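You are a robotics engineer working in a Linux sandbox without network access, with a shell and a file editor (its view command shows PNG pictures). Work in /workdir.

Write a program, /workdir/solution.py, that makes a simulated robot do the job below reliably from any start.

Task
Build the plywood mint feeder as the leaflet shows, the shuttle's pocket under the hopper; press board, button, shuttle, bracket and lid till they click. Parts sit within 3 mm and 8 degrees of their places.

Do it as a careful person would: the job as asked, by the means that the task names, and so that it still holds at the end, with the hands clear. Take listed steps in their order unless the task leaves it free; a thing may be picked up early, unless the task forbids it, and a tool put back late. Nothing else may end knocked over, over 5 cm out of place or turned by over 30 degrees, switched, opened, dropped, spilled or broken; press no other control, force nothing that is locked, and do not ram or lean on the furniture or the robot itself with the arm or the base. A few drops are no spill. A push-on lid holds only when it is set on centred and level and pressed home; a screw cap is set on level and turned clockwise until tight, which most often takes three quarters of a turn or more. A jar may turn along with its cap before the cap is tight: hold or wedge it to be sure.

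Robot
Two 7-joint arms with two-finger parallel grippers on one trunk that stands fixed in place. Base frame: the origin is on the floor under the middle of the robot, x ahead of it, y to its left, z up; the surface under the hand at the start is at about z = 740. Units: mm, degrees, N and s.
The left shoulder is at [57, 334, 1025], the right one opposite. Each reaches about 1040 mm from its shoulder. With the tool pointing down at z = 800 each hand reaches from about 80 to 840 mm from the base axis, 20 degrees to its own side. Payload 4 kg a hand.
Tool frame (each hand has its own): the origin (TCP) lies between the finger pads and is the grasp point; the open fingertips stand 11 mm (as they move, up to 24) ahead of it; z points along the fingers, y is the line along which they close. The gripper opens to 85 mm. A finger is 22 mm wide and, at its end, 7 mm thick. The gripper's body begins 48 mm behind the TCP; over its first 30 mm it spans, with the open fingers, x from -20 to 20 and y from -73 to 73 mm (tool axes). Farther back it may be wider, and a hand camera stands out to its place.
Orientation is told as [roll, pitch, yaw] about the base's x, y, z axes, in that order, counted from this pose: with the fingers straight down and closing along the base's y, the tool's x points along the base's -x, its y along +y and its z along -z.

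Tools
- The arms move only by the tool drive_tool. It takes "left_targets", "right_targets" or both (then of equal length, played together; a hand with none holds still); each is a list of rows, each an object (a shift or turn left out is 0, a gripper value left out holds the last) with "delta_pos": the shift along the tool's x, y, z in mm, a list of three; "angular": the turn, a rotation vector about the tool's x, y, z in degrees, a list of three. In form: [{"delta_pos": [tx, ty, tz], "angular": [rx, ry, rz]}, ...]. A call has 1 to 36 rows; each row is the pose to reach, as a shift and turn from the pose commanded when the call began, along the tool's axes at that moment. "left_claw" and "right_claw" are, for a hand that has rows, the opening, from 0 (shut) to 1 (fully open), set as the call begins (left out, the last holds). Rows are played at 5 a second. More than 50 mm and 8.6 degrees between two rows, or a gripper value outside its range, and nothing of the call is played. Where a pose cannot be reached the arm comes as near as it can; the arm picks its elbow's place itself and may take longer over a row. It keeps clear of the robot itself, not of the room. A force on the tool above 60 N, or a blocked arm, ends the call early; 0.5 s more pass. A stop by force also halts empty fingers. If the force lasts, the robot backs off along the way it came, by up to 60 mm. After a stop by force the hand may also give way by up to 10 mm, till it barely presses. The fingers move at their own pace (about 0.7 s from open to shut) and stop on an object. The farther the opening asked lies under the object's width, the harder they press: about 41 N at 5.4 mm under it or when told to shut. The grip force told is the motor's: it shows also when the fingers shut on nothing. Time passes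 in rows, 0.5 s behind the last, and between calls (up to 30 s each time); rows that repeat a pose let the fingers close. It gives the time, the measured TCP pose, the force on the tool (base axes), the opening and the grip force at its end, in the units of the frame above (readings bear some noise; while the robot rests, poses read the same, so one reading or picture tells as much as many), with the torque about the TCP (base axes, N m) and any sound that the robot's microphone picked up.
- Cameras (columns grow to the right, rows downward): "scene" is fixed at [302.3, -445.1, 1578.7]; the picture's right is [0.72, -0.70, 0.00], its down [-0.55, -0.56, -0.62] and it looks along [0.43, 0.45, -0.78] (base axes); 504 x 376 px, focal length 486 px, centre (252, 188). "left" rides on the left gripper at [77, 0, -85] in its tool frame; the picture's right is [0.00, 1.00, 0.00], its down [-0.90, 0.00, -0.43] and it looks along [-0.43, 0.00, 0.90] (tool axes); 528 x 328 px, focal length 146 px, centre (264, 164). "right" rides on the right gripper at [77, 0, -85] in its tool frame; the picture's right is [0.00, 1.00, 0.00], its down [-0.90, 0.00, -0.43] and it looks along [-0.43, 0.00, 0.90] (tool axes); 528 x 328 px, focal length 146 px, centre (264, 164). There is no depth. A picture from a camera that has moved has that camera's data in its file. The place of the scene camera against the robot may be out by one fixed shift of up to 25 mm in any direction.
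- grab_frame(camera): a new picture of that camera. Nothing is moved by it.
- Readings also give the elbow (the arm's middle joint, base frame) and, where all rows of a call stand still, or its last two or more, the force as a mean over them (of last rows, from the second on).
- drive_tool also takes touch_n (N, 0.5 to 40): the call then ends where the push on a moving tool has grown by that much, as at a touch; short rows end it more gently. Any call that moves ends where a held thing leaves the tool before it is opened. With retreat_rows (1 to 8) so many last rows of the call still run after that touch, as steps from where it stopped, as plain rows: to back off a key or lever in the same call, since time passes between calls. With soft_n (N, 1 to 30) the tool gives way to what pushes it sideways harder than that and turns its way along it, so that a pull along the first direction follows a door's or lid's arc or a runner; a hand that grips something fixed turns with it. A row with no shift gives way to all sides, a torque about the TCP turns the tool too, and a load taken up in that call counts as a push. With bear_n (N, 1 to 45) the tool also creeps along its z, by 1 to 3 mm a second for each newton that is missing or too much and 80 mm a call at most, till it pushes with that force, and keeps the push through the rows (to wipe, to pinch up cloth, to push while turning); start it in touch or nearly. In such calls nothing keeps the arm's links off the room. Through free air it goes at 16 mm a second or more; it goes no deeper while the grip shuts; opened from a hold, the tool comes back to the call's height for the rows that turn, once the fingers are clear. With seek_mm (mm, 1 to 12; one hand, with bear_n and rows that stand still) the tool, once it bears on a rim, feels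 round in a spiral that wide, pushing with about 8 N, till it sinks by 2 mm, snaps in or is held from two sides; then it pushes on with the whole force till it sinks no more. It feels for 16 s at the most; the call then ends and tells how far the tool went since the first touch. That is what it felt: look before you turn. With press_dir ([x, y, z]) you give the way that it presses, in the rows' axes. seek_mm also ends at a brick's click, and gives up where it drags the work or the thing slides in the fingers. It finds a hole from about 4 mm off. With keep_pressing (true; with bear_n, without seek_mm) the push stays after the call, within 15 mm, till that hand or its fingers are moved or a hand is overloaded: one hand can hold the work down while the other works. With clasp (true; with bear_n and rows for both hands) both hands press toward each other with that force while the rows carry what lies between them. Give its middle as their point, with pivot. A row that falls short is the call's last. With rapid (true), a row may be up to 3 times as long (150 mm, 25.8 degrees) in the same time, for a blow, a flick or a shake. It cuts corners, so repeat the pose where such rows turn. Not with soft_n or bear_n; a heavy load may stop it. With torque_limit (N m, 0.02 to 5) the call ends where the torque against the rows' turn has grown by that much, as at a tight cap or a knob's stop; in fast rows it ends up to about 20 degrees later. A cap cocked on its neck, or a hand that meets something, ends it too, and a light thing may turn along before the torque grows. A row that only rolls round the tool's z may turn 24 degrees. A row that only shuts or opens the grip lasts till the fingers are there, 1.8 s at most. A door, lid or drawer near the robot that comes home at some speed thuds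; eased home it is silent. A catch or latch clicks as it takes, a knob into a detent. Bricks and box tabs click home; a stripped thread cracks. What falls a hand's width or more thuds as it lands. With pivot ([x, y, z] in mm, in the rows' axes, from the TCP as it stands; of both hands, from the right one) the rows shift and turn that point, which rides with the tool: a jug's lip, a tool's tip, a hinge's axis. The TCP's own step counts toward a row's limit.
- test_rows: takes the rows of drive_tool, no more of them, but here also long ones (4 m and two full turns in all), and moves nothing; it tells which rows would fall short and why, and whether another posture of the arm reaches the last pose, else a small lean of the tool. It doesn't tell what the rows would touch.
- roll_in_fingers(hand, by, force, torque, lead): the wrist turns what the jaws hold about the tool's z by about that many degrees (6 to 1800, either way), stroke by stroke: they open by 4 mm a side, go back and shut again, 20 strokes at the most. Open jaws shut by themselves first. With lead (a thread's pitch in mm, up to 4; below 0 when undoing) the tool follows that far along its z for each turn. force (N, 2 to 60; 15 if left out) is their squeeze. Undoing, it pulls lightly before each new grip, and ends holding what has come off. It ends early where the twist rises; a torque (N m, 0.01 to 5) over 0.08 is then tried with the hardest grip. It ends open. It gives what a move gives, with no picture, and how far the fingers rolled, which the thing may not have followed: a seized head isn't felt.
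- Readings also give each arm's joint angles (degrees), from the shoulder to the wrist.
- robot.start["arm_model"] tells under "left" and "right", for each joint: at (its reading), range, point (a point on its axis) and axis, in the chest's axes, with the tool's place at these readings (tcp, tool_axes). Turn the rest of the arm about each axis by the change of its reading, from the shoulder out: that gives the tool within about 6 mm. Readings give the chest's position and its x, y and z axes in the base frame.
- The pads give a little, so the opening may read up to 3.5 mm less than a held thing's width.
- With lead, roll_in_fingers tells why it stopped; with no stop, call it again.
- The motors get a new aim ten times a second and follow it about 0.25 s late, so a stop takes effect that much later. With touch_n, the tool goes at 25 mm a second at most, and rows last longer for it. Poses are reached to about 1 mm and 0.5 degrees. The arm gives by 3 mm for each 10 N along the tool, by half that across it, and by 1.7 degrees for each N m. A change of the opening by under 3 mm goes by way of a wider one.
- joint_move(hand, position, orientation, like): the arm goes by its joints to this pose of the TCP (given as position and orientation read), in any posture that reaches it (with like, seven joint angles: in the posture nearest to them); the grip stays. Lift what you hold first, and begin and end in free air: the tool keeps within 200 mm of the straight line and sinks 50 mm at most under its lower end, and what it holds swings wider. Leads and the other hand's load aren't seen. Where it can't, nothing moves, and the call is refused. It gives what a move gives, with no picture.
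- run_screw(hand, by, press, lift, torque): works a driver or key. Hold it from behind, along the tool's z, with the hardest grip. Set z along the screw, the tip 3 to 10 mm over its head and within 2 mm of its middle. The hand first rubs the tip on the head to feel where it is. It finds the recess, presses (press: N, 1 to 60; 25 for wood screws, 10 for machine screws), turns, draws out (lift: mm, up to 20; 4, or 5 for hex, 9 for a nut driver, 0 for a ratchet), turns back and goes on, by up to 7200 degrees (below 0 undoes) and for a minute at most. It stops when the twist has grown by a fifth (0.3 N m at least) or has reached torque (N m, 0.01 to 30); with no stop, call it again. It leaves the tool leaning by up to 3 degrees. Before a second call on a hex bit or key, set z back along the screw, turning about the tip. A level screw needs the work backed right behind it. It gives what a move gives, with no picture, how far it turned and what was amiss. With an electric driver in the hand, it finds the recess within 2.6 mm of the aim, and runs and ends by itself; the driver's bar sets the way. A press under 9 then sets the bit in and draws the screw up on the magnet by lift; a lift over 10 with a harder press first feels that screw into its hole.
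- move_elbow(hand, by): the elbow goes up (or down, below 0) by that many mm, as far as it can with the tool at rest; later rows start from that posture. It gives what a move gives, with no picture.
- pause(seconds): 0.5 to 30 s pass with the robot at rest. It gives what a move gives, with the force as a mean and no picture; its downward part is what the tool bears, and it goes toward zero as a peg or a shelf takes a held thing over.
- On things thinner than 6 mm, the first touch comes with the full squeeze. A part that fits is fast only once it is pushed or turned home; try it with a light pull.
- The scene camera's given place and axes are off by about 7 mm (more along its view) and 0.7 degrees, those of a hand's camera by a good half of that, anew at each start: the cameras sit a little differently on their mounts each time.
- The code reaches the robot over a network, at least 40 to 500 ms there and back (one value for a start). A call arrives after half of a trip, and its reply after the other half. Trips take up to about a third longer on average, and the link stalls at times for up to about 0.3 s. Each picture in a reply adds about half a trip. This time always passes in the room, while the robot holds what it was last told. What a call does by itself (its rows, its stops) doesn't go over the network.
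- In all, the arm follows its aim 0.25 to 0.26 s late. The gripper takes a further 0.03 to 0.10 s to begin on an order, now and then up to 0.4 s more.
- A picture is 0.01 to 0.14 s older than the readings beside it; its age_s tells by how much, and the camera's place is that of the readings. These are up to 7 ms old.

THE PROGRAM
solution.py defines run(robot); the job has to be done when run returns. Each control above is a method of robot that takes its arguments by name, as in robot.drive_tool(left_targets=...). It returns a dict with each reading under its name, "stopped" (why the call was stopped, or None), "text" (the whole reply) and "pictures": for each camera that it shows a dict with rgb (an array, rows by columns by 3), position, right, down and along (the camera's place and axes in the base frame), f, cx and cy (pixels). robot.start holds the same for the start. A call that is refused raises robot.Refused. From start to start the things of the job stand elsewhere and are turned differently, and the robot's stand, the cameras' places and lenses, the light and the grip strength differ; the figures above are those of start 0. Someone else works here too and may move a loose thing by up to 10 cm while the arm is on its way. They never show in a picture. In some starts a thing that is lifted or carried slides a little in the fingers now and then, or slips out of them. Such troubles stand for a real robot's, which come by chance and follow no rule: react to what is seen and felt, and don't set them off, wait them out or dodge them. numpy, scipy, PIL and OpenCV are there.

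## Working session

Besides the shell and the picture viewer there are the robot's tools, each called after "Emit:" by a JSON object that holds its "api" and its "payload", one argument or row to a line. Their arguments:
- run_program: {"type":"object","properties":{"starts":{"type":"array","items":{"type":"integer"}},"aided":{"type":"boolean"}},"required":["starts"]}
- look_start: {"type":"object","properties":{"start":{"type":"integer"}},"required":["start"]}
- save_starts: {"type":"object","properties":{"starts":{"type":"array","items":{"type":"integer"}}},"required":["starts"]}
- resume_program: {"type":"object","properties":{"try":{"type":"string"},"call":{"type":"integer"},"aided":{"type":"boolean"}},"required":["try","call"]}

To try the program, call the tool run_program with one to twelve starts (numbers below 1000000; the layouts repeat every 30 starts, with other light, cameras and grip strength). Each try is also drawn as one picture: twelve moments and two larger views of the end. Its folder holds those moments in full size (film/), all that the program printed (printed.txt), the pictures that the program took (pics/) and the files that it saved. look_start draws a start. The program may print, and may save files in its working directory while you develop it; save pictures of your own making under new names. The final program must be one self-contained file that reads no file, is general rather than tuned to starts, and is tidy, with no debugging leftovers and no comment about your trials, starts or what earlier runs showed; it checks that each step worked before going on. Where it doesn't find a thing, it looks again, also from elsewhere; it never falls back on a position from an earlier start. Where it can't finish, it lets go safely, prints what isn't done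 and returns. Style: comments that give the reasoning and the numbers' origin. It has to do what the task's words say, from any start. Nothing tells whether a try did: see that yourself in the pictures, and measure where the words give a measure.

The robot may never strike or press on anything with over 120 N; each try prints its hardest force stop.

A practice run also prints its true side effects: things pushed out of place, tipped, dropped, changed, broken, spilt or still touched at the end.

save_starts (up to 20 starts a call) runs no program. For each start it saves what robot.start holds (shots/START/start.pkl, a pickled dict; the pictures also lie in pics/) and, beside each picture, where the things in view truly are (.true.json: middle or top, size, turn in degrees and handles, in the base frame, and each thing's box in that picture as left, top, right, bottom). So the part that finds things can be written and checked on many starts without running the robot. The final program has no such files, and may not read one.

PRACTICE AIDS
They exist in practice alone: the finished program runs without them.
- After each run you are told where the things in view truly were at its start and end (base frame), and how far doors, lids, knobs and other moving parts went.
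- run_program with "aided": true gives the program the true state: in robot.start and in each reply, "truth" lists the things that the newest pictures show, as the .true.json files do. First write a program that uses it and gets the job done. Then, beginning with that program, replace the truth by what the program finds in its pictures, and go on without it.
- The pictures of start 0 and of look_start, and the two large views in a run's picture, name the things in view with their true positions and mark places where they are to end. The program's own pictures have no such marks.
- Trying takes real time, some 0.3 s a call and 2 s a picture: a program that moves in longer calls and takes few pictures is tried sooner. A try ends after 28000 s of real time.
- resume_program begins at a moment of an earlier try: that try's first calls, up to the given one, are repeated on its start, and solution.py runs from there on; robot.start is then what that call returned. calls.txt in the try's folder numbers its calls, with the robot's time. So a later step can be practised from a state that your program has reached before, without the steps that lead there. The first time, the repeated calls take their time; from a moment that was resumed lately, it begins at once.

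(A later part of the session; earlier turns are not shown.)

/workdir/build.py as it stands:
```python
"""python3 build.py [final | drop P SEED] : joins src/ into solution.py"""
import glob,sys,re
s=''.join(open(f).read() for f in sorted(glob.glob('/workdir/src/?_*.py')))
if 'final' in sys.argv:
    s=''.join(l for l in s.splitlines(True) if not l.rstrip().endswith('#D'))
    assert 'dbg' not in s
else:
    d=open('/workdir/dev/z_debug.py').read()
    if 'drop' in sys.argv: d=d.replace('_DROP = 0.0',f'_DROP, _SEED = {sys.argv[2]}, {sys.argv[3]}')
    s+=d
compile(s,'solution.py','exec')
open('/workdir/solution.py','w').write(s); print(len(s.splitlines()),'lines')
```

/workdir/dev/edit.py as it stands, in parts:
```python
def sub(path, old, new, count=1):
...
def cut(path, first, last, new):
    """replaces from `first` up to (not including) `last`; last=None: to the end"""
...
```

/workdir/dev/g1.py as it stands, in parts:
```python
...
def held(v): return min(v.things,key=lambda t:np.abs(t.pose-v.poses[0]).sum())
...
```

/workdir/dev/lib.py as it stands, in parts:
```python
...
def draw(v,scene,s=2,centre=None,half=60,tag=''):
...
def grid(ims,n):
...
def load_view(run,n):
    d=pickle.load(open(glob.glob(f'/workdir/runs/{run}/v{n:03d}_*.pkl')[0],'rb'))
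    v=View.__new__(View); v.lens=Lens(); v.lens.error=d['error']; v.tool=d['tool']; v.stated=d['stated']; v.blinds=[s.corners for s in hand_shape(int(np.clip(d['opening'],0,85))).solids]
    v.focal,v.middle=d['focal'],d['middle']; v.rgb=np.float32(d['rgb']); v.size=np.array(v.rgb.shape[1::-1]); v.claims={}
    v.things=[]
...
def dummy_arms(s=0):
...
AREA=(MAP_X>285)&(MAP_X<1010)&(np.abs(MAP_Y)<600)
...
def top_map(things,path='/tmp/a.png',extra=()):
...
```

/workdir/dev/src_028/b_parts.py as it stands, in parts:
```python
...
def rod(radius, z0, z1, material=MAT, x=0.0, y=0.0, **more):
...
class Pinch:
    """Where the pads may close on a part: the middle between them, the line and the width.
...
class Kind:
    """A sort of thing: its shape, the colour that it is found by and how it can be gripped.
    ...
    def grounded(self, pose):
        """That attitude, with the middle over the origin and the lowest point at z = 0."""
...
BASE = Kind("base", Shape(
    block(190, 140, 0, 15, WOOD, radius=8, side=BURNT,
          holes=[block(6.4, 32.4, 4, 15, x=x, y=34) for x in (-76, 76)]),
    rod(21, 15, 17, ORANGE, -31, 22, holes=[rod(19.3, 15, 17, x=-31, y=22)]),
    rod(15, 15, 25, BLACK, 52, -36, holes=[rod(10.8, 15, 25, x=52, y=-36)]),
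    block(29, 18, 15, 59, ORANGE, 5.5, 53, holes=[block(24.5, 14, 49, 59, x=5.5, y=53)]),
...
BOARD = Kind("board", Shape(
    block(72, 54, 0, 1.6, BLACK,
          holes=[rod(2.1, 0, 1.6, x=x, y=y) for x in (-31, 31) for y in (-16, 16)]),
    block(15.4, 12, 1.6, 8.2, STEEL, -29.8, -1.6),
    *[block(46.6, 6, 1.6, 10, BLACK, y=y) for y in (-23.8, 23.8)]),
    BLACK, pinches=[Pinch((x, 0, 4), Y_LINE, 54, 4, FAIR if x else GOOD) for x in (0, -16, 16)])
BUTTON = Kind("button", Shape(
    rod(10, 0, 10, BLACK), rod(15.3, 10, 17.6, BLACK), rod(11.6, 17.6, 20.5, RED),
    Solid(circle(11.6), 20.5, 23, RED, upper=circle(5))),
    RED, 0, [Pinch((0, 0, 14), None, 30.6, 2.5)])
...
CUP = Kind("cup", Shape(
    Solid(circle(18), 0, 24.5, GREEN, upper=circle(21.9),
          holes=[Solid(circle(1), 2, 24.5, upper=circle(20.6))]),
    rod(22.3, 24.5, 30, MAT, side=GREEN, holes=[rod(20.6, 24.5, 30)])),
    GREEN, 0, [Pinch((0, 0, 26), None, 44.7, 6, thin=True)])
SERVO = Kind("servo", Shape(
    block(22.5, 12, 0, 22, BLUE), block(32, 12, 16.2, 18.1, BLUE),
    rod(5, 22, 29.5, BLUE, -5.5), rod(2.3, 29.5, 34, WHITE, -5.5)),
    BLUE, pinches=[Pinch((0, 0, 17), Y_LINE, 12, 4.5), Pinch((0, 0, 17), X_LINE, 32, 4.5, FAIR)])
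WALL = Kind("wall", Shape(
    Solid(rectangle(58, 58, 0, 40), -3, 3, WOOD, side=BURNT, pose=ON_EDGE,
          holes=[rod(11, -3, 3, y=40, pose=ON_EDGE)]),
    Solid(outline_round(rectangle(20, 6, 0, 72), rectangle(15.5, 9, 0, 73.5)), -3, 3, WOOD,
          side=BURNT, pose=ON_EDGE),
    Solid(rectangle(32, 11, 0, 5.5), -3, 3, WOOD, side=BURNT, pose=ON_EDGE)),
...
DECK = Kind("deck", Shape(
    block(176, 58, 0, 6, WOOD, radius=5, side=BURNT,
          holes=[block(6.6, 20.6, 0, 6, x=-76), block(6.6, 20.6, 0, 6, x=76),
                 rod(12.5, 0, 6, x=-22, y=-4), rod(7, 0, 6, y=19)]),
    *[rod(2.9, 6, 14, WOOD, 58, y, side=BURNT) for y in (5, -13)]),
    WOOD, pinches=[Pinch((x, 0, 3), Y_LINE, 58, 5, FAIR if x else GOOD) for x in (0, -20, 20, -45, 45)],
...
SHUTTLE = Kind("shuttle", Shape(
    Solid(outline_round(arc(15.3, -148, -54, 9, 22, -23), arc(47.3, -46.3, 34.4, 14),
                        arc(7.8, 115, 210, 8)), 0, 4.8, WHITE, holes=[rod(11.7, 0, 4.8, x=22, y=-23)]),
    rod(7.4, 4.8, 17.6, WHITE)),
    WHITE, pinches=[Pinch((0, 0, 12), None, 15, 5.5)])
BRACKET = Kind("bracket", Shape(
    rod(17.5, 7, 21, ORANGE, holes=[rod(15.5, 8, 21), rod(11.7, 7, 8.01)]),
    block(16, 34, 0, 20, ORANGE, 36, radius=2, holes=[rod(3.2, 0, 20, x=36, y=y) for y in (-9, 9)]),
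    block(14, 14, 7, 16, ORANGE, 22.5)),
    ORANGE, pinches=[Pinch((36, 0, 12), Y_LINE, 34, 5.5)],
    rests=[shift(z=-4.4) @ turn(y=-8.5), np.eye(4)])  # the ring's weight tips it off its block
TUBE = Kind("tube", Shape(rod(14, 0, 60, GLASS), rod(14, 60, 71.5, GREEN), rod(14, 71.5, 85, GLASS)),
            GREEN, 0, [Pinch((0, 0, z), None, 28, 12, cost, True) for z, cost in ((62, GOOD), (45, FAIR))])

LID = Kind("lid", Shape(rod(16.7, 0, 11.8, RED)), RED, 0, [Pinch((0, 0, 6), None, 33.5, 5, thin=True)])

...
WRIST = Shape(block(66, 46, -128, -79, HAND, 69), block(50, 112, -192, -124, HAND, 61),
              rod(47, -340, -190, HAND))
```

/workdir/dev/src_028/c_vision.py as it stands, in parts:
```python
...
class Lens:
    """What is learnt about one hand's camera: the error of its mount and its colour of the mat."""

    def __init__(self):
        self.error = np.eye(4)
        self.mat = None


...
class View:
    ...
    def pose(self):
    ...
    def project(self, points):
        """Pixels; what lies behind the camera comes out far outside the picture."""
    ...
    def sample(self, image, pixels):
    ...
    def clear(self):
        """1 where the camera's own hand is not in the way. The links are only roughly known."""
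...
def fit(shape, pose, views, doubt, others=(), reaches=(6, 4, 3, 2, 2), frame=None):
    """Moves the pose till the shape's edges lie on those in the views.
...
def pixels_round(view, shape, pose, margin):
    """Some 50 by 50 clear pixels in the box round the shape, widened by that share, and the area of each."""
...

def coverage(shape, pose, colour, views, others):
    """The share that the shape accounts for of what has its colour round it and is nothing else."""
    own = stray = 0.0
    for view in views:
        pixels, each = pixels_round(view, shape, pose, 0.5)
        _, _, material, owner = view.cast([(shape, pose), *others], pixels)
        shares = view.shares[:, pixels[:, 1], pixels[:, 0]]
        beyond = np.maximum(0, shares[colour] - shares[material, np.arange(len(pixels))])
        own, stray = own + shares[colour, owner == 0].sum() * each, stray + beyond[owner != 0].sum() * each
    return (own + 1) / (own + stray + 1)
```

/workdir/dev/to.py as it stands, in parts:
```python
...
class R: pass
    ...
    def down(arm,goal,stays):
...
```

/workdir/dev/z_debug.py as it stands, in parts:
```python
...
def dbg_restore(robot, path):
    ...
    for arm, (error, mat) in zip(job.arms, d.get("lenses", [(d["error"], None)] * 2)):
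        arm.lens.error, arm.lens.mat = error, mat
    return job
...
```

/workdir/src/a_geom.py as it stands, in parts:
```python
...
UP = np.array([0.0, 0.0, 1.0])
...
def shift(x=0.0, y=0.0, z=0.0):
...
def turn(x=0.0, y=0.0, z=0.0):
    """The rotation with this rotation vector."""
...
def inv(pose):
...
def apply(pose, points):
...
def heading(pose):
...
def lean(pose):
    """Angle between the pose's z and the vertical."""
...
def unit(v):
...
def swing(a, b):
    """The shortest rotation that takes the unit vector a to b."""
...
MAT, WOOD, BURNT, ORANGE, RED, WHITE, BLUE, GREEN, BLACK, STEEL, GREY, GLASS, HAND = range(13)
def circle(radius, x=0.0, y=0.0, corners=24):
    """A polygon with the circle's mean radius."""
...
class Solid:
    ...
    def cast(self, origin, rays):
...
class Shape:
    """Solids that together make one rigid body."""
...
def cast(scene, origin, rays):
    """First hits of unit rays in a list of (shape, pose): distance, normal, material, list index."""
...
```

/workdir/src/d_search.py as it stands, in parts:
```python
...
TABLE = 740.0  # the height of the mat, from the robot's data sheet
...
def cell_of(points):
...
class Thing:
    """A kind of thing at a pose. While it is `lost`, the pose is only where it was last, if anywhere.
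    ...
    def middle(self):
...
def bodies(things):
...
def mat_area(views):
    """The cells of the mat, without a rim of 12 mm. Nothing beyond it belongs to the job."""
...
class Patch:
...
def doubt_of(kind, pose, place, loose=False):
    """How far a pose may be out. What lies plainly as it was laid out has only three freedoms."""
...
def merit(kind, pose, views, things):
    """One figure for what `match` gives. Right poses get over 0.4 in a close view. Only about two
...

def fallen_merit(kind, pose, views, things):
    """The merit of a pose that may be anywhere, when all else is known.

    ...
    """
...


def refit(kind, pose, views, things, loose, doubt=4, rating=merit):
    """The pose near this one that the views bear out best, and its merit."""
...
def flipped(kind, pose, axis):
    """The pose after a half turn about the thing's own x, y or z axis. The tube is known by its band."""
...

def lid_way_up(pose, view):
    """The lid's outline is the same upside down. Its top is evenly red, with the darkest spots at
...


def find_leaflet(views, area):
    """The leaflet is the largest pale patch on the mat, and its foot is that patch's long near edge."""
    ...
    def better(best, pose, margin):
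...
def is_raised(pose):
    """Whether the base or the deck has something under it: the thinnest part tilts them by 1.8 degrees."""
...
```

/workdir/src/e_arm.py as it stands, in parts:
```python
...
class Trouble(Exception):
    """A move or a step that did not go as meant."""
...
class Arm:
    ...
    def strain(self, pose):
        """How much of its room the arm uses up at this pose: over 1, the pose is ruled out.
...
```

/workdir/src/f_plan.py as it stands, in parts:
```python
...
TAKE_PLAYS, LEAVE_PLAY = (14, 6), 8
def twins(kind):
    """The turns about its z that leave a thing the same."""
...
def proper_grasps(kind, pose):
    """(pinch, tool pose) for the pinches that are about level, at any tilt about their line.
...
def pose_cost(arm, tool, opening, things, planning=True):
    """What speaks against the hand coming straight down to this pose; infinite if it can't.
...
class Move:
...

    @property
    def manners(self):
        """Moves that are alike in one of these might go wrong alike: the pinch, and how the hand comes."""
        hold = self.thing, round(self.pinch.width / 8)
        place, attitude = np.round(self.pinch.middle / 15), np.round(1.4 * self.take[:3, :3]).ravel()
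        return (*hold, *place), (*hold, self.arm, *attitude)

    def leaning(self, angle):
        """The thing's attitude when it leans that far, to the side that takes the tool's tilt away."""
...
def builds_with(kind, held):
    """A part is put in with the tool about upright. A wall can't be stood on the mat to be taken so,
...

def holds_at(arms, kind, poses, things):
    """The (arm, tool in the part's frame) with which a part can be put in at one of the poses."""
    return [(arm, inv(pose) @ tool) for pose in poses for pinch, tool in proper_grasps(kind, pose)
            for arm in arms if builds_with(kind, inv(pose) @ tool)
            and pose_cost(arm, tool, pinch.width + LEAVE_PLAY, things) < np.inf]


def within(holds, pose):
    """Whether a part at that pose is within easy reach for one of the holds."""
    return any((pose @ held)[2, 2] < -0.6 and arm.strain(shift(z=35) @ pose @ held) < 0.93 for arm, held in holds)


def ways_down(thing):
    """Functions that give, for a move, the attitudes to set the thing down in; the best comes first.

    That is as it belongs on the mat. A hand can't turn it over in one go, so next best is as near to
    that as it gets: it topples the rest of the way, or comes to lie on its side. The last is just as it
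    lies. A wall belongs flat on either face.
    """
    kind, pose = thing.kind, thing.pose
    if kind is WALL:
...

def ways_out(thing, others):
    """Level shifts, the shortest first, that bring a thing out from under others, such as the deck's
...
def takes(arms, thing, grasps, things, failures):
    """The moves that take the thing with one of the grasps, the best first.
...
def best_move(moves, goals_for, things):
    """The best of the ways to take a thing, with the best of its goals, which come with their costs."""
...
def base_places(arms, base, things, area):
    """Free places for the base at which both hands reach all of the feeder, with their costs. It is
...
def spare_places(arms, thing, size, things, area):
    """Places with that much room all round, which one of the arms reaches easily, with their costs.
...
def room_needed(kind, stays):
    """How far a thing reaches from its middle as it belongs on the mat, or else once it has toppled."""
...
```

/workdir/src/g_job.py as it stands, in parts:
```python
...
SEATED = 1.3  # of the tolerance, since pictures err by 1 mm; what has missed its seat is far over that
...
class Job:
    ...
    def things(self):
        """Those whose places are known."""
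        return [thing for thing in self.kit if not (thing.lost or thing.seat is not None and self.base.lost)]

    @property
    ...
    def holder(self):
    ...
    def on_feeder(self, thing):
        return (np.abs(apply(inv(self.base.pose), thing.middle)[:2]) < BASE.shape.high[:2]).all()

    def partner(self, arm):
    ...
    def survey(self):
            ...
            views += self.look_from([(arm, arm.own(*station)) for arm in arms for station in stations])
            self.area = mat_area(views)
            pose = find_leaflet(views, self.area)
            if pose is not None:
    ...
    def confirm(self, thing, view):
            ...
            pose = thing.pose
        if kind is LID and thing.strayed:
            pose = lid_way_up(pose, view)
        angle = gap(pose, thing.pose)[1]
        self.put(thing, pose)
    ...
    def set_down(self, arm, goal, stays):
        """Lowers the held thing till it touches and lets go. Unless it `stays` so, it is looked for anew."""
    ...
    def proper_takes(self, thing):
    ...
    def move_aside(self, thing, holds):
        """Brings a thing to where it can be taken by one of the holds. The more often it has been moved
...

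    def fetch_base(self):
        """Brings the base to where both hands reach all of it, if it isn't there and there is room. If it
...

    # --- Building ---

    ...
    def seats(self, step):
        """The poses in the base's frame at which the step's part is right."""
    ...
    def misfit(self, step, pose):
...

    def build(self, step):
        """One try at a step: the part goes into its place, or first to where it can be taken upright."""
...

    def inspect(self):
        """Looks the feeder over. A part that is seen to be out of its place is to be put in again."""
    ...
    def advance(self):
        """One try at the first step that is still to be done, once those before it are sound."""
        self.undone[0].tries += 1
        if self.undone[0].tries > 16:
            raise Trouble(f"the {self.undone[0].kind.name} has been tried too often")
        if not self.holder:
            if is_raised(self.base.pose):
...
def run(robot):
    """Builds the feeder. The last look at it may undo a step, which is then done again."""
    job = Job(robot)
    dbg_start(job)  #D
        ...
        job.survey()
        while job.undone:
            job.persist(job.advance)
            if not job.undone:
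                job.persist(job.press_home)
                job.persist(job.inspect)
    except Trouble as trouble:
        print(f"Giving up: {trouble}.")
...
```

```bash
cd /workdir; echo == 106; awk '/take wall/{f=1} f' runs/029_start106/log.txt | grep -E "take|DROP|TROUBLE|set down|find again|left the" | cut -c1-190 | head -60
```

```text
== 106
(v63)[689/275] take wall left tilt 0/0 pinch 0.0 w 6 cost 0.6 off [-0.2  1.1  0.3]
[690/277]   grip taken wall o 6.2 f 31.9 0.70 | 0.85 [-0.2 -0.3  0. ] [ 0.5  0.1 -0.3] <T [ 0.1 -0.6  1. ] y-0 t1/0>
(v64)[695/278] PRACTICE DROP wall at 14/17 [-76.5  33.5 103.4]
[697/279] TROUBLE the part left the fingers
[724/290] find again wall 0.84 (array([651.7, -49.6, 756.8]), -152, 97) <T [ 1.   0.3 -0.8] y2 t97/97>
(v71)[776/304] take wall left tilt 0/0 pinch 0.0 w 6 cost 0.6 off [ 0.1 -0.3  0.5]
[777/306]   grip taken wall o 6.1 f 31.7 0.66 | 0.83 [ 0.5 -0.2 -0. ] [ 0.4  0.5 -0.6] <T [ 0.3 -1.4  1.1] y-0 t0/1>
(v76)[829/324] take wall left tilt 50/47 pinch 4.6 w 61 cost 8.1 off [ 0.3 -0.6  0.2]
[831/326]   grip taken wall o 59.4 f 32.2 0.21 | 0.65 [-0.5 -0.1  0.1] [-2.2 -4.4 -0.6] <T [-1.4 -0.7  1.9] y26 t101/98>
(v78)[841/331] set down wall lean 90 off [ 0.2 -0.6  2.8] force [0.3 0.5 3.1]
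(v83)[891/351] take wall left tilt 90/0 pinch 1.5 w 58 cost 2.3 off [-0.4  0.6 -0.5]
[893/353]   grip taken wall o 58.1 f 32.5 0.80 | 0.90 [-0.3 -0.3  0. ] [-0.1 -0.1  0.2] <T [-0.5 -0.6  0. ] y50 t90/90>
(v84)[898/355]     reply left {} F [-0.8 -0.5 -0.4] {'stopped': 'stopped in row 15 (left hand): the held thing left the tool; the commanded pose is now the measured one', 'stopped in row 15 
[898/355] TROUBLE the part left the fingers
[915/363] find again wall 0.93 (array([681.6, 262.7, 743.2]), 119, 90) <T [ 0.8  0.2 -0.4] y-17 t90/90>
(v88)[946/367] take wall left tilt 90/1 pinch 4.8 w 58 cost 5.9 off [0.7 0.4 0.2]
[948/369]   grip taken wall o 58.3 f 32.5 0.60 | 0.88 [ 0.5 -0.5  0.3] [-0.3  0.6  0.6] <T [ 0.9 -1.3  0.8] y24 t90/90>
(v90)[957/374] set down wall lean 90 off [1.9 0.6 0. ] force [0.5 1.2 3.6]
(v92)[969/381] take wall left tilt 90/0 pinch 1.5 w 58 cost 2.4 off [-0.5  0.6  0.3]
[970/383]   grip taken wall o 58.0 f 32.7 0.81 | 0.88 [ 0.3 -0.4  0. ] [-0.4  0.  -0.1] <T [ 1.  -0.6 -0.2] y-76 t90/90>
(v94)[982/388] set down wall lean 90 off [ 1.  -0.2 -0.5] force [-0.2 -0.1  3.2]
(v96)[993/396] take wall left tilt 90/1 pinch 1.5 w 58 cost 2.3 off [0.8 0.1 1. ]
[995/398]   grip taken wall o 58.0 f 33.0 0.71 | 0.88 [ 0.4 -0.3  0.2] [ 0.2  0.7 -0.3] <T [ 0.4 -0.9  0.4] y80 t90/91>
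(v98)[1004/403] set down wall lean 90 off [0.8 0.1 0.1] force [-0.5  0.9  3.9]
(v100)[1015/411] take wall left tilt 90/1 pinch 1.5 w 58 cost 2.3 off [-0.3 -0.2 -0.1]
[1017/413]   grip taken wall o 57.9 f 32.8 0.67 | 0.85 [ 0.5 -0.4  0.2] [-0.2  0.7 -0. ] <T [ 0.2 -0.8  0.8] y-84 t90/91>
(v101)[1023/415]     reply left {} F [ 1.2  0.  -0.8] {'stopped': 'stopped in row 17 (left hand): the held thing left the tool; the commanded pose is now the measured one', 'stopped in row 1
[1023/415] TROUBLE the part left the fingers
[1040/423] find again wall 0.93 (array([580.5, 453.5, 744.3]), -161, 90) <T [ 0.2  0.4 -1.2] y-74 t90/90>
(v105)[1065/428] take wall left tilt 90/0 pinch 1.5 w 58 cost 2.2 off [0.2 0.7 0.4]
[1066/430]   grip taken wall o 58.1 f 32.1 0.78 | 0.84 [-0.1 -0.2  0.2] [-0.   0.7 -0.1] <T [-1.3 -0.6  0.9] y53 t90/90>
(v107)[1077/435] set down wall lean 90 off [ 0.8 -0.2  0.5] force [-2.4  0.3  4.2]
(v109)[1087/443] take wall left tilt 90/1 pinch 1.5 w 58 cost 2.3 off [ 0.1 -1.1  0.3]
[1089/445]   grip taken wall o 57.9 f 32.8 0.69 | 0.88 [ 0.5 -0.3  0.2] [ 0.5  0.8 -0.1] <T [ 0.3 -1.3  0.4] y-80 t90/91>
(v111)[1100/450] set down wall lean 90 off [1.3 0.2 0.5] force [-0.9 -0.2  3.5]
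(v113)[1118/460] take wall left tilt 90/0 pinch 1.5 w 58 cost 2.2 off [0.7 0.5 0.4]
[1120/462]   grip taken wall o 58.1 f 32.4 0.57 | 0.86 [ 0.7 -0.4 -0.1] [-0.1  0.4  0.1] <T [ 1.  -0.3  0.4] y-48 t90/90>
(v115)[1130/467] set down wall lean 90 off [1.2 0.8 0. ] force [ 0.1 -1.2  4.2]
(v117)[1141/475] take wall left tilt 90/1 pinch 1.5 w 58 cost 2.2 off [-0.2  0.2 -0.3]
[1142/477]   grip taken wall o 58.0 f 33.1 0.82 | 0.89 [ 0.1 -0.4 -0.1] [-0.4  0.5 -0. ] <T [ 0.2 -0.6  0. ] y-24 t90/89>
(v119)[1152/482] set down wall lean 90 off [-0.1  0.1 -0.2] force [-1.3  0.2  4.3]
(v121)[1163/490] take wall left tilt 90/1 pinch 1.5 w 58 cost 2.3 off [ 0.1 -0.  -0.1]
[1165/492]   grip taken wall o 58.0 f 32.6 0.54 | 0.87 [ 0.8 -0.4 -0.2] [-0.3  0.6 -0.2] <T [ 0.4 -0.8  0.1] y-36 t90/89>
(v123)[1177/498] set down wall lean 90 off [ 1.2 -0.3 -0.1] force [-0.7 -0.6  4.5]
(v125)[1195/508] take wall left tilt 90/0 pinch 1.5 w 58 cost 2.3 off [0.3 0.6 0.5]
[1197/510]   grip taken wall o 58.0 f 33.0 0.66 | 0.87 [ 0.5 -0.6 -0. ] [ 0.  -0.2  0.6] <T [ 0.9 -0.8  0.3] y10 t90/90>
(v127)[1208/515] set down wall lean 90 off [-0.3  0.3 -0.3] force [-0.6  1.1  4.7]
(v129)[1220/523] take wall left tilt 90/1 pinch 1.5 w 58 cost 2.2 off [-0.2  0.2  0.7]
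[1221/525]   grip taken wall o 58.2 f 32.7 0.79 | 0.86 [ 0.1 -0.3  0.2] [ 0.2  0.7 -0.1] <T [ 0.5 -1.1  0.4] y63 t90/91>
(v131)[1232/530] set down wall lean 90 off [-0.1  0.2  0.4] force [-1.7 -1.2  4.5]
(v133)[1249/539] take wall left tilt 90/0 pinch 1.5 w 58 cost 2.2 off [-0.2  1.1  0. ]
[1251/541]   grip taken wall o 58.0 f 32.6 0.40 | 0.91 [ 1.  -0.5 -0. ] [-0.3  0.2 -0.1] <T [ 1.6 -0.5  0.1] y-36 t90/90>
(v135)[1261/546] set down wall lean 90 off [ 0.2  0.4 -0.2] force [-0.6 -0.4  4.3]
(v137)[1272/554] take wall left tilt 90/1 pinch 1.5 w 58 cost 2.5 off [ 0.7 -0.7 -0.2]
[1273/556]   grip taken wall o 57.8 f 32.7 0.68 | 0.87 [ 0.6 -0.3 -0.1] [0.4 0.5 0.2] <T [ 0.5 -0.6  0.3] y-9 t90/89>
(v139)[1283/561] set down wall lean 90 off [ 0.6 -0.4  0.2] force [-0.4  0.6  3.8]
(v141)[1295/570] take wall left tilt 90/1 pinch 1.5 w 58 cost 2.4 off [0.2 0.  0. ]
[1297/572]   grip taken wall o 58.3 f 32.5 0.66 | 0.90 [ 0.5 -0.4 -0.1] [ 0.1  0.5 -0.3] <T [ 0.2 -1.2  0.2] y-90 t90/89>
(v143)[1308/577] set down wall lean 90 off [ 0.6  0.3 -0.6] force [-1.1 -0.4  4.7]
(v144)[1311/580] TROUBLE the wall has been tried too often
```

```bash
cd /workdir; cat > /tmp/p.py <<'E'
exec(open('/workdir/dev/lib.py').read())
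ims=[]
for run,ns in (('029_start92',(169,170)),('029_start102',(76,77,83,84))):
    for n in ns:
        v=load_view(run,n); t=[t for t in v.truth if t['name']=='hopper lid'][0]
        ims.append(draw(v,[],8,t['centre'],20,f'{run[9:]}:{n}'))
for n in (20,21):
    v=load_view('029_start104',n); ims.append(draw(v,[(BOARD.shape,v.poses[0])],2,v.poses[0][:3,3],80,f'104:{n}'))
cv2.imwrite('/tmp/a.png',grid(ims,4))
E
OMP_NUM_THREADS=1 python3 /tmp/p.py; grep -c "" runs/029_start92/log.txt; grep -h -E "set down lid|find again lid" runs/0[12]*/log.txt | grep -A1 "set down lid lean [1-9]" | grep -v "^--" | sed -E 's/.*set down lid (lean [0-9]+).*/\1/; s/.*find again lid.* (t[0-9]+)\/.*/-> \1/' | paste -sd' ' | cut -c1-900
```

```text
362
lean 70 -> t90 lean 30 -> t0 lean 70 -> t90 lean 30 -> t0 lean 30 -> t23 lean 70 -> t180 lean 70 -> t180 lean 70 -> t180 lean 70 -> t180 lean 70 -> t180 lean 70 -> t90 lean 30 -> t180 lean 70 -> t180 lean 70 -> t180 lean 70 -> t180 lean 70 -> t180 lean 70 -> t180 lean 70 -> t180 lean 70 -> t180 lean 70 -> t180
```

View /tmp/a.png

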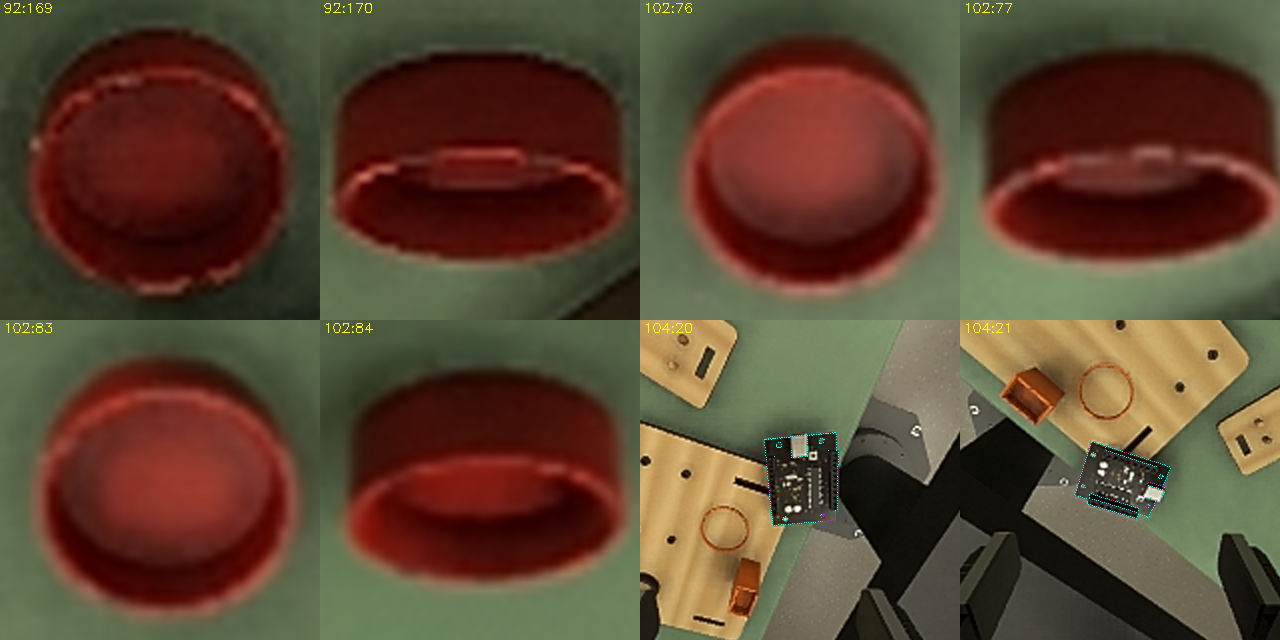

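```bash
cd /workdir; cat > /tmp/w.py <<'E'
exec(open('/workdir/dev/lib.py').read())
v=load_view('029_start106',144); things=v.things; arms=dummy_arms()
for a in arms: a.pose=a.parking
base=[t for t in things if t.kind is BASE][0]; walls=[t for t in things if t.kind is WALL]
w=[t for t in walls if t.seat is None][0]; done=[t for t in walls if t.seat is not None][0]
print(base.pose[:3,3],heading(base.pose),done.seat[:3,3],w.pose)
seat=shift(76,34,4); goals=[base.pose@seat@t for t in twins(WALL)]
others=[t for t in things if t is not w]
holds=holds_at(arms,WALL,goals,others)
for a,h in holds: print(a.side,h[:3,3],'z',h[:3,2],'y',h[:3,1])
laid=WALL.grounded(WALL.rests[0])
places=spare_places(arms[:1],w,room_needed(WALL,True),things,AREA)
print(len(places),sum(within(holds,p@laid) for _,p in places),sum(within(holds,p@laid@turn(z=180)) for _,p in places))
for m in takes(arms,w,proper_grasps(WALL,w.pose),things,collections.Counter()): print('take',m.arm.side,round(m.cost,1),m.held[:3,3],m.held[:3,2],m.held[:3,1])
cv2.imwrite('/tmp/a.png',top_map(things))
E
OMP_NUM_THREADS=1 python3 /tmp/w.py
```

```text
[539.16 -60.33 740.  ] -149.96044937564332 [-75.8   33.91   4.  ] [[  0.    -1.     0.   500.6 ]
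 [  0.     0.     1.   361.33]
 [ -1.     0.     0.   743.  ]
 [  0.     0.     0.     1.  ]]
left [ 0.    0.   78.44] z [ 0.  0. -1.] y [1. 0. 0.]
right [ 0.    0.   78.44] z [ 0.  0. -1.] y [1. 0. 0.]
left [ 0.   -2.76 80.46] z [ 0.    0.26 -0.97] y [1. 0. 0.]
right [ 0.   -2.76 80.46] z [ 0.    0.26 -0.97] y [1. 0. 0.]
right [ 0.   -5.62 80.67] z [ 0.    0.5  -0.87] y [1. 0. 0.]
right [ 0.   -9.51 79.06] z [ 0.    0.71 -0.71] y [1. 0. 0.]
right [  0.   -12.74  75.75] z [ 0.    0.87 -0.5 ] y [1. 0. 0.]
right [ 0.   12.74 75.75] z [-0.   -0.87 -0.5 ] y [1. 0. 0.]
right [ 0.    9.51 79.06] z [ 0.   -0.71 -0.71] y [1. 0. 0.]
right [ 0.    5.62 80.67] z [-0.   -0.5  -0.87] y [1. 0. 0.]
right [ 0.    2.76 80.46] z [-0.   -0.26 -0.97] y [1. 0. 0.]
right [ 0.    0.   78.44] z [ 0.  0. -1.] y [-1. -0.  0.]
right [ 0.    2.76 80.46] z [-0.   -0.26 -0.97] y [-1. -0.  0.]
right [ 0.    5.62 80.67] z [-0.   -0.5  -0.87] y [-1. -0.  0.]
right [ 0.    9.51 79.06] z [-0.   -0.71 -0.71] y [-1. -0.  0.]
right [ 0.   12.74 75.75] z [-0.   -0.87 -0.5 ] y [-1. -0.  0.]
right [  0.   -12.74  75.75] z [ 0.    0.87 -0.5 ] y [-1. -0.  0.]
right [ 0.   -9.51 79.06] z [-0.    0.71 -0.71] y [-1. -0.  0.]
right [ 0.   -5.62 80.67] z [ 0.    0.5  -0.87] y [-1. -0.  0.]
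right [ 0.   -2.76 80.46] z [ 0.    0.26 -0.97] y [-1. -0.  0.]
left [ 0.    0.   65.93] z [ 0.  0. -1.] y [0. 1. 0.]
right [ 0.    0.   65.93] z [ 0.  0. -1.] y [0. 1. 0.]
left [ 1.59  0.   68.1 ] z [-0.26  0.   -0.97] y [0. 1. 0.]
right [ 1.59  0.   68.1 ] z [-0.26  0.   -0.97] y [0. 1. 0.]
left [ 3.37  0.   68.76] z [-0.5   0.   -0.87] y [0. 1. 0.]
left [-3.37  0.   68.76] z [ 0.5   0.   -0.87] y [0. 1. 0.]
right [-3.37  0.   68.76] z [ 0.5   0.   -0.87] y [0. 1. 0.]
left [-1.59  0.   68.1 ] z [ 0.26 -0.   -0.97] y [0. 1. 0.]
right [-1.59  0.   68.1 ] z [ 0.26 -0.   -0.97] y [0. 1. 0.]
left [ 0.    0.   65.93] z [ 0.  0. -1.] y [-0. -1.  0.]
left [-1.59  0.   68.1 ] z [ 0.26 -0.   -0.97] y [-0. -1.  0.]
left [-3.37  0.   68.76] z [ 0.5  -0.   -0.87] y [-0. -1.  0.]
left [ 3.37  0.   68.76] z [-0.5  -0.   -0.87] y [-0. -1.  0.]
left [ 1.59  0.   68.1 ] z [-0.26  0.   -0.97] y [-0. -1.  0.]
right [ 0.    0.   78.44] z [ 0.  0. -1.] y [1. 0. 0.]
right [ 0.   -2.76 80.46] z [ 0.    0.26 -0.97] y [1. 0. 0.]
right [-0.   -5.62 80.67] z [ 0.    0.5  -0.87] y [1. 0. 0.]
right [ 0.   -9.51 79.06] z [-0.    0.71 -0.71] y [1. 0. 0.]
right [  0.   -12.74  75.75] z [ 0.    0.87 -0.5 ] y [1. 0. 0.]
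right [ 0.   12.74 75.75] z [-0.   -0.87 -0.5 ] y [1. 0. 0.]
right [ 0.    9.51 79.06] z [ 0.   -0.71 -0.71] y [1. 0. 0.]
right [ 0.    5.62 80.67] z [-0.   -0.5  -0.87] y [1. 0. 0.]
right [ 0.    2.76 80.46] z [-0.   -0.26 -0.97] y [1. 0. 0.]
left [ 0.    0.   78.44] z [ 0.  0. -1.] y [-1. -0.  0.]
right [ 0.    0.   78.44] z [ 0.  0. -1.] y [-1. -0.  0.]
left [ 0.    2.76 80.46] z [-0.   -0.26 -0.97] y [-1. -0.  0.]
right [ 0.    2.76 80.46] z [-0.   -0.26 -0.97] y [-1. -0.  0.]
right [ 0.    5.62 80.67] z [-0.   -0.5  -0.87] y [-1. -0.  0.]
right [ 0.    9.51 79.06] z [ 0.   -0.71 -0.71] y [-1. -0.  0.]
right [ 0.   12.74 75.75] z [-0.   -0.87 -0.5 ] y [-1. -0.  0.]
right [  0.   -12.74  75.75] z [ 0.    0.87 -0.5 ] y [-1. -0.  0.]
right [ 0.   -9.51 79.06] z [-0.    0.71 -0.71] y [-1. -0.  0.]
right [-0.   -5.62 80.67] z [ 0.    0.5  -0.87] y [-1. -0.  0.]
right [ 0.   -2.76 80.46] z [ 0.    0.26 -0.97] y [-1. -0.  0.]
left [ 0.    0.   65.93] z [ 0.  0. -1.] y [0. 1. 0.]
left [ 1.59 -0.   68.1 ] z [-0.26  0.   -0.97] y [0. 1. 0.]
left [ 3.37  0.   68.76] z [-0.5   0.   -0.87] y [0. 1. 0.]
left [-3.37 -0.   68.76] z [ 0.5   0.   -0.87] y [0. 1. 0.]
left [-1.59  0.   68.1 ] z [ 0.26 -0.   -0.97] y [0. 1. 0.]
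left [ 0.    0.   65.93] z [ 0.  0. -1.] y [-0. -1.  0.]
right [ 0.    0.   65.93] z [ 0.  0. -1.] y [-0. -1.  0.]
left [-1.59  0.   68.1 ] z [ 0.26 -0.   -0.97] y [-0. -1.  0.]
right [-1.59  0.   68.1 ] z [ 0.26 -0.   -0.97] y [-0. -1.  0.]
left [-3.37  0.   68.76] z [ 0.5  -0.   -0.87] y [-0. -1.  0.]
left [ 3.37  0.   68.76] z [-0.5  -0.   -0.87] y [-0. -1.  0.]
right [ 3.37  0.   68.76] z [-0.5  -0.   -0.87] y [-0. -1.  0.]
left [ 1.59 -0.   68.1 ] z [-0.26  0.   -0.97] y [-0. -1.  0.]
right [ 1.59 -0.   68.1 ] z [-0.26  0.   -0.97] y [-0. -1.  0.]
168 0 0
take left 2.3 [-17.23   0.    54.  ] [1. 0. 0.] [0. 1. 0.]
take left 2.3 [-17.23   0.    54.  ] [ 1.  0. -0.] [-0. -1.  0.]
take left 2.4 [-19.4    0.    52.41] [ 0.97 -0.    0.26] [0. 1. 0.]
take left 2.5 [-19.4    0.    52.41] [ 0.97 -0.    0.26] [-0. -1.  0.]
take left 2.7 [-19.4    0.    55.59] [ 0.97  0.   -0.26] [0. 1. 0.]
take left 2.7 [-19.4    0.    55.59] [ 0.97 -0.   -0.26] [-0. -1.  0.]
take left 2.7 [-20.06   0.    50.63] [ 0.87 -0.    0.5 ] [0. 1. 0.]
take left 3.2 [-20.06   0.    50.63] [0.87 0.   0.5 ] [-0. -1.  0.]
take left 3.4 [-19.17   0.    47.68] [ 0.71 -0.    0.71] [0. 1. 0.]
take left 4.1 [-19.17   0.    47.68] [ 0.71 -0.    0.71] [-0. -1.  0.]
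```

```bash
cd /workdir; cp -r src dev/src_029; python3 - <<'E'
exec(open('/workdir/dev/edit.py').read())
# the lid is a cap
sub(B,'''LID = Kind("lid", Shape(rod(16.7, 0, 11.8, RED)), RED, 0, [Pinch((0, 0, 6), None, 33.5, 5, thin=True)])''',
'''LID = Kind("lid", Shape(rod(16.7, 0, 11.8, RED, holes=[rod(15.5, 0, 9.5)])),
           RED, 0, [Pinch((0, 0, 6), None, 33.5, 5, thin=True)])''')
cut(D,'def lid_way_up','def find_leaflet','''def lid_is_other_way_up(pose, view):
    """The lid's outline is the same upside down. Its top is evenly red, with the darkest spots at
    over 0.7 of the brightest; on its hollow side the inner wall brings that under 0.5. From less than
    35 degrees over its face, that can't be told."""
    sight = unit(apply(inv(pose), view.pose[:3, 3]) - LID.shape.centre)[2]
    spots = np.concatenate([circle(radius) for radius in (5, 9, 12.5)])
    spots = apply(pose, np.c_[spots, np.full(len(spots), LID.shape.high[2] * (sight > 0))])
    dark, bright = np.percentile(view.sample(view.rgb[..., 0], view.project(spots)[None]), [8, 85])
    return abs(sight) > 0.57 and (dark < 0.6 * bright) == (sight > 0)


''')
sub(G,'''        if kind is LID and thing.strayed:
            pose = lid_way_up(pose, view)
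''','''        if kind is LID and thing.strayed and lid_is_other_way_up(pose, view):
            pose = flipped(LID, thing.pose, 0)
''')
# only lean a part so far that it falls upright
cut(F,'def ways_down','def ways_out','''def rights_itself(kind, attitude):
    """Whether a part that is let go leaning so falls toward upright: its weight has to be inside its
    lowest corner by the 2 mm that the weight's place may be out."""
    corners = apply(attitude, kind.shape.corners)
    return (corners[corners[:, 2].argmin()] - apply(attitude, kind.weight)) @ unit(attitude[:3, 2] * (1, 1, 0)) > 2


def ways_down(thing):
    """Functions that give, for a move, the attitudes to set the thing down in; the best comes first.

    That is as it belongs on the mat. A hand can't turn it over in one go, so next best is to lean it so
    that it topples the rest of the way, and then to lay it on its side. The last is just as it lies.
    A wall belongs flat on either face.
    """
    kind, pose = thing.kind, thing.pose
    if kind is WALL:
        yield lambda _: [kind.rests[0] @ twin for twin in twins(kind)]
        if abs(pose[2, 0]) < 0.7:
            yield lambda _: [swing(face, unit(unit(face * (1, 1, 0)) + UP)) @ pose
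                             for face in (pose[:3, 0], -pose[:3, 0])]
    else:
        yield lambda _: [kind.rests[0]]
        for angle in (30, 55, 70, 90):
            if angle < lean(pose) - 30:
                yield lambda move, angle=angle: [attitude for attitude in [move.leaning(angle)]
                                                 if angle == 90 or rights_itself(kind, attitude)]
    yield lambda _: [pose]


''')
cut(F,'def holds_at','def rights_itself','''def holds_at(arms, kind, poses, things):
    """The (arm, tool in the part's frame) with which a part can be put in at one of the poses, after it
    has been taken off the mat: from 53 degrees off the vertical at most, and with the camera clear."""
    holds, laid = [], kind.grounded(kind.rests[0])
    for pose in poses:
        for pinch, tool in proper_grasps(kind, pose):
            held = inv(pose) @ tool
            take = laid @ held
            if builds_with(kind, held) and take[2, 2] < -0.6 and apply(take, WRIST.corners)[:, 2].min() > 0:
                holds += [(arm, held) for arm in arms
                          if pose_cost(arm, tool, pinch.width + LEAVE_PLAY, things) < np.inf]
    return holds


def within(holds, pose):
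    """Whether a part at that pose is within easy reach for one of the holds."""
    return any(arm.strain(shift(z=35) @ pose @ held) < 0.93 for arm, held in holds)


''')
# colour beyond the mat proves nothing
cut(C,'\n\ndef coverage',None,'')
sub(C,'''    """What is learnt about one hand's camera: the error of its mount and its colour of the mat."""

    def __init__(self):
        self.error = np.eye(4)
        self.mat = None
''','''    """What is learnt about one hand's camera: the error of its mount, its colour of the mat, and the
    mat's cells, beyond which its pictures show the room."""

    def __init__(self):
        self.error = np.eye(4)
        self.mat = self.area = None
''')
sub(D,'''def fallen_merit(''','''def coverage(shape, pose, colour, views, others):
    """The share that the shape accounts for of what has its colour round it on the mat and is nothing else."""
    own = stray = 0.0
    for view in views:
        pixels, each = pixels_round(view, shape, pose, 0.5)
        _, _, material, owner = view.cast([(shape, pose), *others], pixels)
        shares = view.shares[:, pixels[:, 1], pixels[:, 0]]
        beyond = np.maximum(0, shares[colour] - shares[material, np.arange(len(pixels))])
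        eye, rays = view.pose[:3, 3], view.rays(pixels)
        inside = view.lens.area[cell_of(eye + rays * (TABLE - eye[2]) / np.minimum(rays[:, 2:], -1e-3))]
        own += shares[colour, owner == 0].sum() * each
        stray += beyond[(owner > 0) | (owner < 0) & inside].sum() * each
    return (own + 1) / (own + stray + 1)


def fallen_merit(''')
sub(G,'''            self.area = mat_area(views)
''','''            self.area = self.arms[0].lens.area = self.arms[1].lens.area = mat_area(views)
''')
sub(G,'''        """Those whose places are known."""
        return [thing for thing in self.kit if not (thing.lost or thing.seat is not None and self.base.lost)]
''','''        """Those whose places are known. That of a built part is while the base stands."""
        stands = not self.base.lost and not any(arm.held is self.base for arm in self.arms)
        return [thing for thing in self.kit if not thing.lost and (stands or thing.seat is None)]
''')
sub(G,'''        return (np.abs(apply(inv(self.base.pose), thing.middle)[:2]) < BASE.shape.high[:2]).all()
''','''        """Whether it reaches over the base's rim by more than the 3 mm that the two places may be out."""
        points = apply(inv(self.base.pose) @ thing.pose, thing.kind.shape.skin)
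        return (np.abs(points[:, :2]) < BASE.shape.high[:2] - 3).all(1).any()
''')
cut(G,'    def fetch_base','    # --- Building','''    def carry_base(self, places):
        """Sets the base down at the best of the places, which come with their costs, if there is a way."""
        move = best_move(self.proper_takes(self.base), lambda _: places, self.things)
        if move:
            self.take(move)
            self.shaken = any(part.kind not in (BOARD, BUTTON) for part in self.built)  # these two are fast
            self.set_down(move.arm, move.goal, True)
        return move is not None

    def fetch_base(self):
        """Brings the base to where both hands reach all of it, if it isn't there and there is room. If it
        lies on something, any other place is better."""
        places = base_places(self.arms, self.base, self.things, self.area)
        self.base_handy = any(pose is self.base.pose for _, pose in places) or self.carry_base(places[:200])
        if not self.base_handy and is_raised(self.base.pose):
            self.move_aside(self.base, [])

''')
cut(G,'    def build(self, step)','    def inspect','''    def holds_for(self, step, thing, base_pose):
        """The holds with which the thing could go from the mat to its seat, if the base were at that pose."""
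        others = [other for other in self.others(thing) if other is not self.base and other.seat is None]
        others += [Thing(BASE, base_pose)] + [Thing(part.kind, base_pose @ part.seat) for part in self.built]
        goals = [base_pose @ seat for seat in self.seats(step)[:step.kind.folds or 1]]
        return holds_at(self.arms, step.kind, goals, others)

    def prepare(self, step, thing):
        """Lays a part out anew that can't go to its seat from how it lies. If no hold would do, as may be
        with a wall that lies flat, it is the base that has to be moved."""
        holds = self.holds_for(step, thing, self.base.pose)
        if not holds and not self.on_feeder(thing) and self.proper_takes(self.base):
            places = (place for place in base_places(self.arms, self.base, self.things, self.area)[:400]
                      if self.holds_for(step, thing, place[1]))
            if self.carry_base(list(itertools.islice(places, 20))):
                return
        self.move_aside(thing, holds)

    def build(self, step):
        """One try at a step: the part goes into its place, or first to where it can be taken upright."""
        if self.holder and self.holder.held.kind is step.kind:
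            return self.install(self.holder, step)
        parts = [thing for thing in self.loose_parts if thing.kind is step.kind]
        for part in parts:
            if self.misfit(step, part.pose) < SEATED:  # it was lost from sight, and is in its place after all
                return self.accept(step, part, part.pose)
        strays = [thing for thing in self.loose_parts if self.on_feeder(thing)]
        if strays:  # what has come to lie on the feeder goes first, from the top down
            parts = [max(strays, key=lambda thing: thing.middle[2])]
        elif not self.base_handy and step.kind in (BOARD, BUTTON, CUP):  # later on it carries loose parts
            self.fetch_base()
        if parts[0].kind is not step.kind:
            return self.move_aside(parts[0], [])
        goals = [(0, self.base.pose @ seat) for seat in self.seats(step)]
        moves = sorted((move for part in parts for move in self.proper_takes(part)), key=lambda move: move.cost)
        move = best_move([move for move in moves if builds_with(step.kind, move.held)], lambda _: goals, self.things)
        if not move:
            return self.prepare(step, moves[0].thing if moves else parts[0])
        self.take(move)
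        self.install(move.arm, step)

''')
sub(G,'''        self.undone[0].tries += 1
        if self.undone[0].tries > 16:
            raise Trouble(f"the {self.undone[0].kind.name} has been tried too often")
''','')
sub(G,'''    @property
    def undone(self):
        return [step for step in self.steps if step.part is None]

''','''    def work(self):
        """Does the steps. The last look at the feeder may undo one, which is then done again."""
        while self.undone:
            step = self.undone[0]
            step.tries += 1
            if step.tries > 14:
                raise Trouble(f"the {step.kind.name} has been tried too often")
            self.persist(self.advance)
            if not self.undone:
                self.persist(self.press_home)
                self.persist(self.inspect)

''')
sub(G,'''    @property
    def loose_parts(self):''','''    @property
    def undone(self):
        return [step for step in self.steps if step.part is None]

    @property
    def loose_parts(self):''')
sub(G,'''        while job.undone:
            job.persist(job.advance)
            if not job.undone:
                job.persist(job.press_home)
                job.persist(job.inspect)
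''','''        job.work()
''')
sub(G,'''    """Builds the feeder. The last look at it may undo a step, which is then done again."""
''','')
sub('/workdir/dev/lib.py',"v.lens=Lens(); v.lens.error","v.lens=Lens(); v.lens.area=AREA; v.lens.error")
sub('/workdir/dev/z_debug.py',"arm.lens.error, arm.lens.mat = error, mat","arm.lens.error, arm.lens.mat, arm.lens.area = error, mat, job.area")
E
python3 dev/lint.py
cat > /tmp/l.py <<'E'
exec(open('/workdir/dev/lib.py').read())
import re
SOLID=Kind('lid',Shape(rod(16.7,0,11.8,RED)),RED,0)
for d in ['029_start92','029_start102']:
    txt=open(f'/workdir/runs/{d}/log.txt').read()
    for m in list(re.finditer(r'confirm lid.* t180/.*\n\(v(\d+)\)',txt))[:7]:
        v=load_view(d,int(m.group(1))); t=[t for t in v.truth if t['name']=='hopper lid'][0]
        true=shift(*t['centre'])@turn(x=180)@shift(*-LID.shape.centre); others=[x for x in v.things if x.kind is not LID]
        out=[]
        for K in (SOLID,LID):
            for loose in (False,True):
                p=shift(1,-1)@true
                p=fit(K.shape,p,[v],doubt_of(K,p,3)*(1,1,.1,.5,.5,1),bodies(others)) if not loose else refit(K,p,[v],others,True,3)[0]
                out.append(f"{merit(K,p,[v],others):.2f} {np.linalg.norm(apply(p,K.shape.centre)-t['centre']):.1f}")
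        print(d[9:],m.group(1),' | '.join(out))
for K in (LID,CUP,BUTTON,SERVO,TUBE,BOARD,DECK,SHUTTLE,BRACKET):
    print(K.name,[sum(rights_itself(K,turn(y=a)@turn(z=s)) for s in range(0,360,90)) for a in (30,55,70)],end=' ')
vs=[load_view('029_start104',n) for n in (20,21,22)]
print(fallen_merit(BOARD,vs[0].poses[0],vs,[t for t in vs[0].things if t.kind is not BOARD]))
E
OMP_NUM_THREADS=1 python3 /tmp/l.py
```

```text
2395 lines
once run 2385
attr never read set()
methods never used []
no docstring: ['run']
longest 118
92 169 0.58 0.7 | 0.58 4.5 | 0.46 1.1 | 0.53 5.4
92 170 0.61 1.8 | 0.66 4.9 | 0.61 1.9 | 0.66 5.0
92 179 0.57 1.4 | 0.75 5.9 | 0.57 1.4 | 0.69 6.0
92 180 0.65 1.5 | 0.79 6.5 | 0.65 1.5 | 0.80 6.6
92 186 0.50 0.6 | 0.66 7.3 | 0.53 0.6 | 0.68 7.2
92 187 0.60 1.0 | 0.73 5.0 | 0.62 1.0 | 0.74 5.1
92 193 0.55 1.4 | 0.73 5.7 | 0.53 1.6 | 0.65 5.8
102 76 0.54 1.3 | 0.71 8.2 | 0.54 1.2 | 0.74 8.0
102 77 0.57 2.1 | 0.63 5.2 | 0.56 2.3 | 0.62 5.7
102 83 0.54 0.8 | 0.79 8.2 | 0.60 0.8 | 0.80 8.2
102 84 0.60 1.2 | 0.71 5.7 | 0.61 1.3 | 0.71 5.9
102 90 0.59 0.8 | 0.73 5.6 | 0.53 1.0 | 0.65 5.5
102 91 0.62 1.7 | 0.73 6.5 | 0.65 2.0 | 0.76 6.8
102 97 0.50 0.6 | 0.76 8.1 | 0.54 0.6 | 0.74 7.9
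lid [np.int64(4), np.int64(4), np.int64(0)] cup [np.int64(4), np.int64(0), np.int64(0)] button [np.int64(4), np.int64(0), np.int64(4)] servo [np.int64(2), np.int64(0), np.int64(0)] tube [np.int64(0), np.int64(0), np.int64(0)] board [np.int64(4), np.int64(4), np.int64(4)] deck [np.int64(4), np.int64(4), np.int64(4)] shuttle [np.int64(4), np.int64(4), np.int64(4)] bracket [np.int64(4), np.int64(2), np.int64(1)] 0.7060574912108447
```

```bash
cd /workdir; python3 - <<'E'
import glob,re
for d in sorted(glob.glob('runs/02[1-9]_*')):
    for m in re.finditer(r'confirm (\w+) \[([^\]]*)\] moved \[([^\]]*)\] \w+ <T \[([^\]]*)\] \S+ (\S+)>',open(d+'/log.txt').read()):
        w=[float(x) for x in m.group(2).split(',')]; n=2 if m.group(1) in('board','servo','deck') else 1
        if len(w)>n and w[-1]>max(w[:n]) and w[-1]>.4 and not (m.group(1)=='lid' and '029' in d): print(d[5:].replace('_start','_'),m.group(1),w,'moved',m.group(3),'T',m.group(4),m.group(5))
E
```

```text
024_13 lid [0.48, 0.58] moved 3.8 5.6 T -0.7 -2.7 -1.1 t180/4
024_13 lid [0.48, 0.56] moved 8.3 4.7 T  2.2  5.6 -0.1 t180/179
024_4 lid [0.48, 0.55] moved 2.7 6.8 T  1.5  1.  -1.8 t180/7
024_4 lid [0.54, 0.59] moved 4.5 6.7 T -0.  -3.5 -0.1 t180/179
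026_61 deck [0.42, 0.38, 0.68] moved  7.  13.6 T -0.1 -0.5  0.2 t14/14
```

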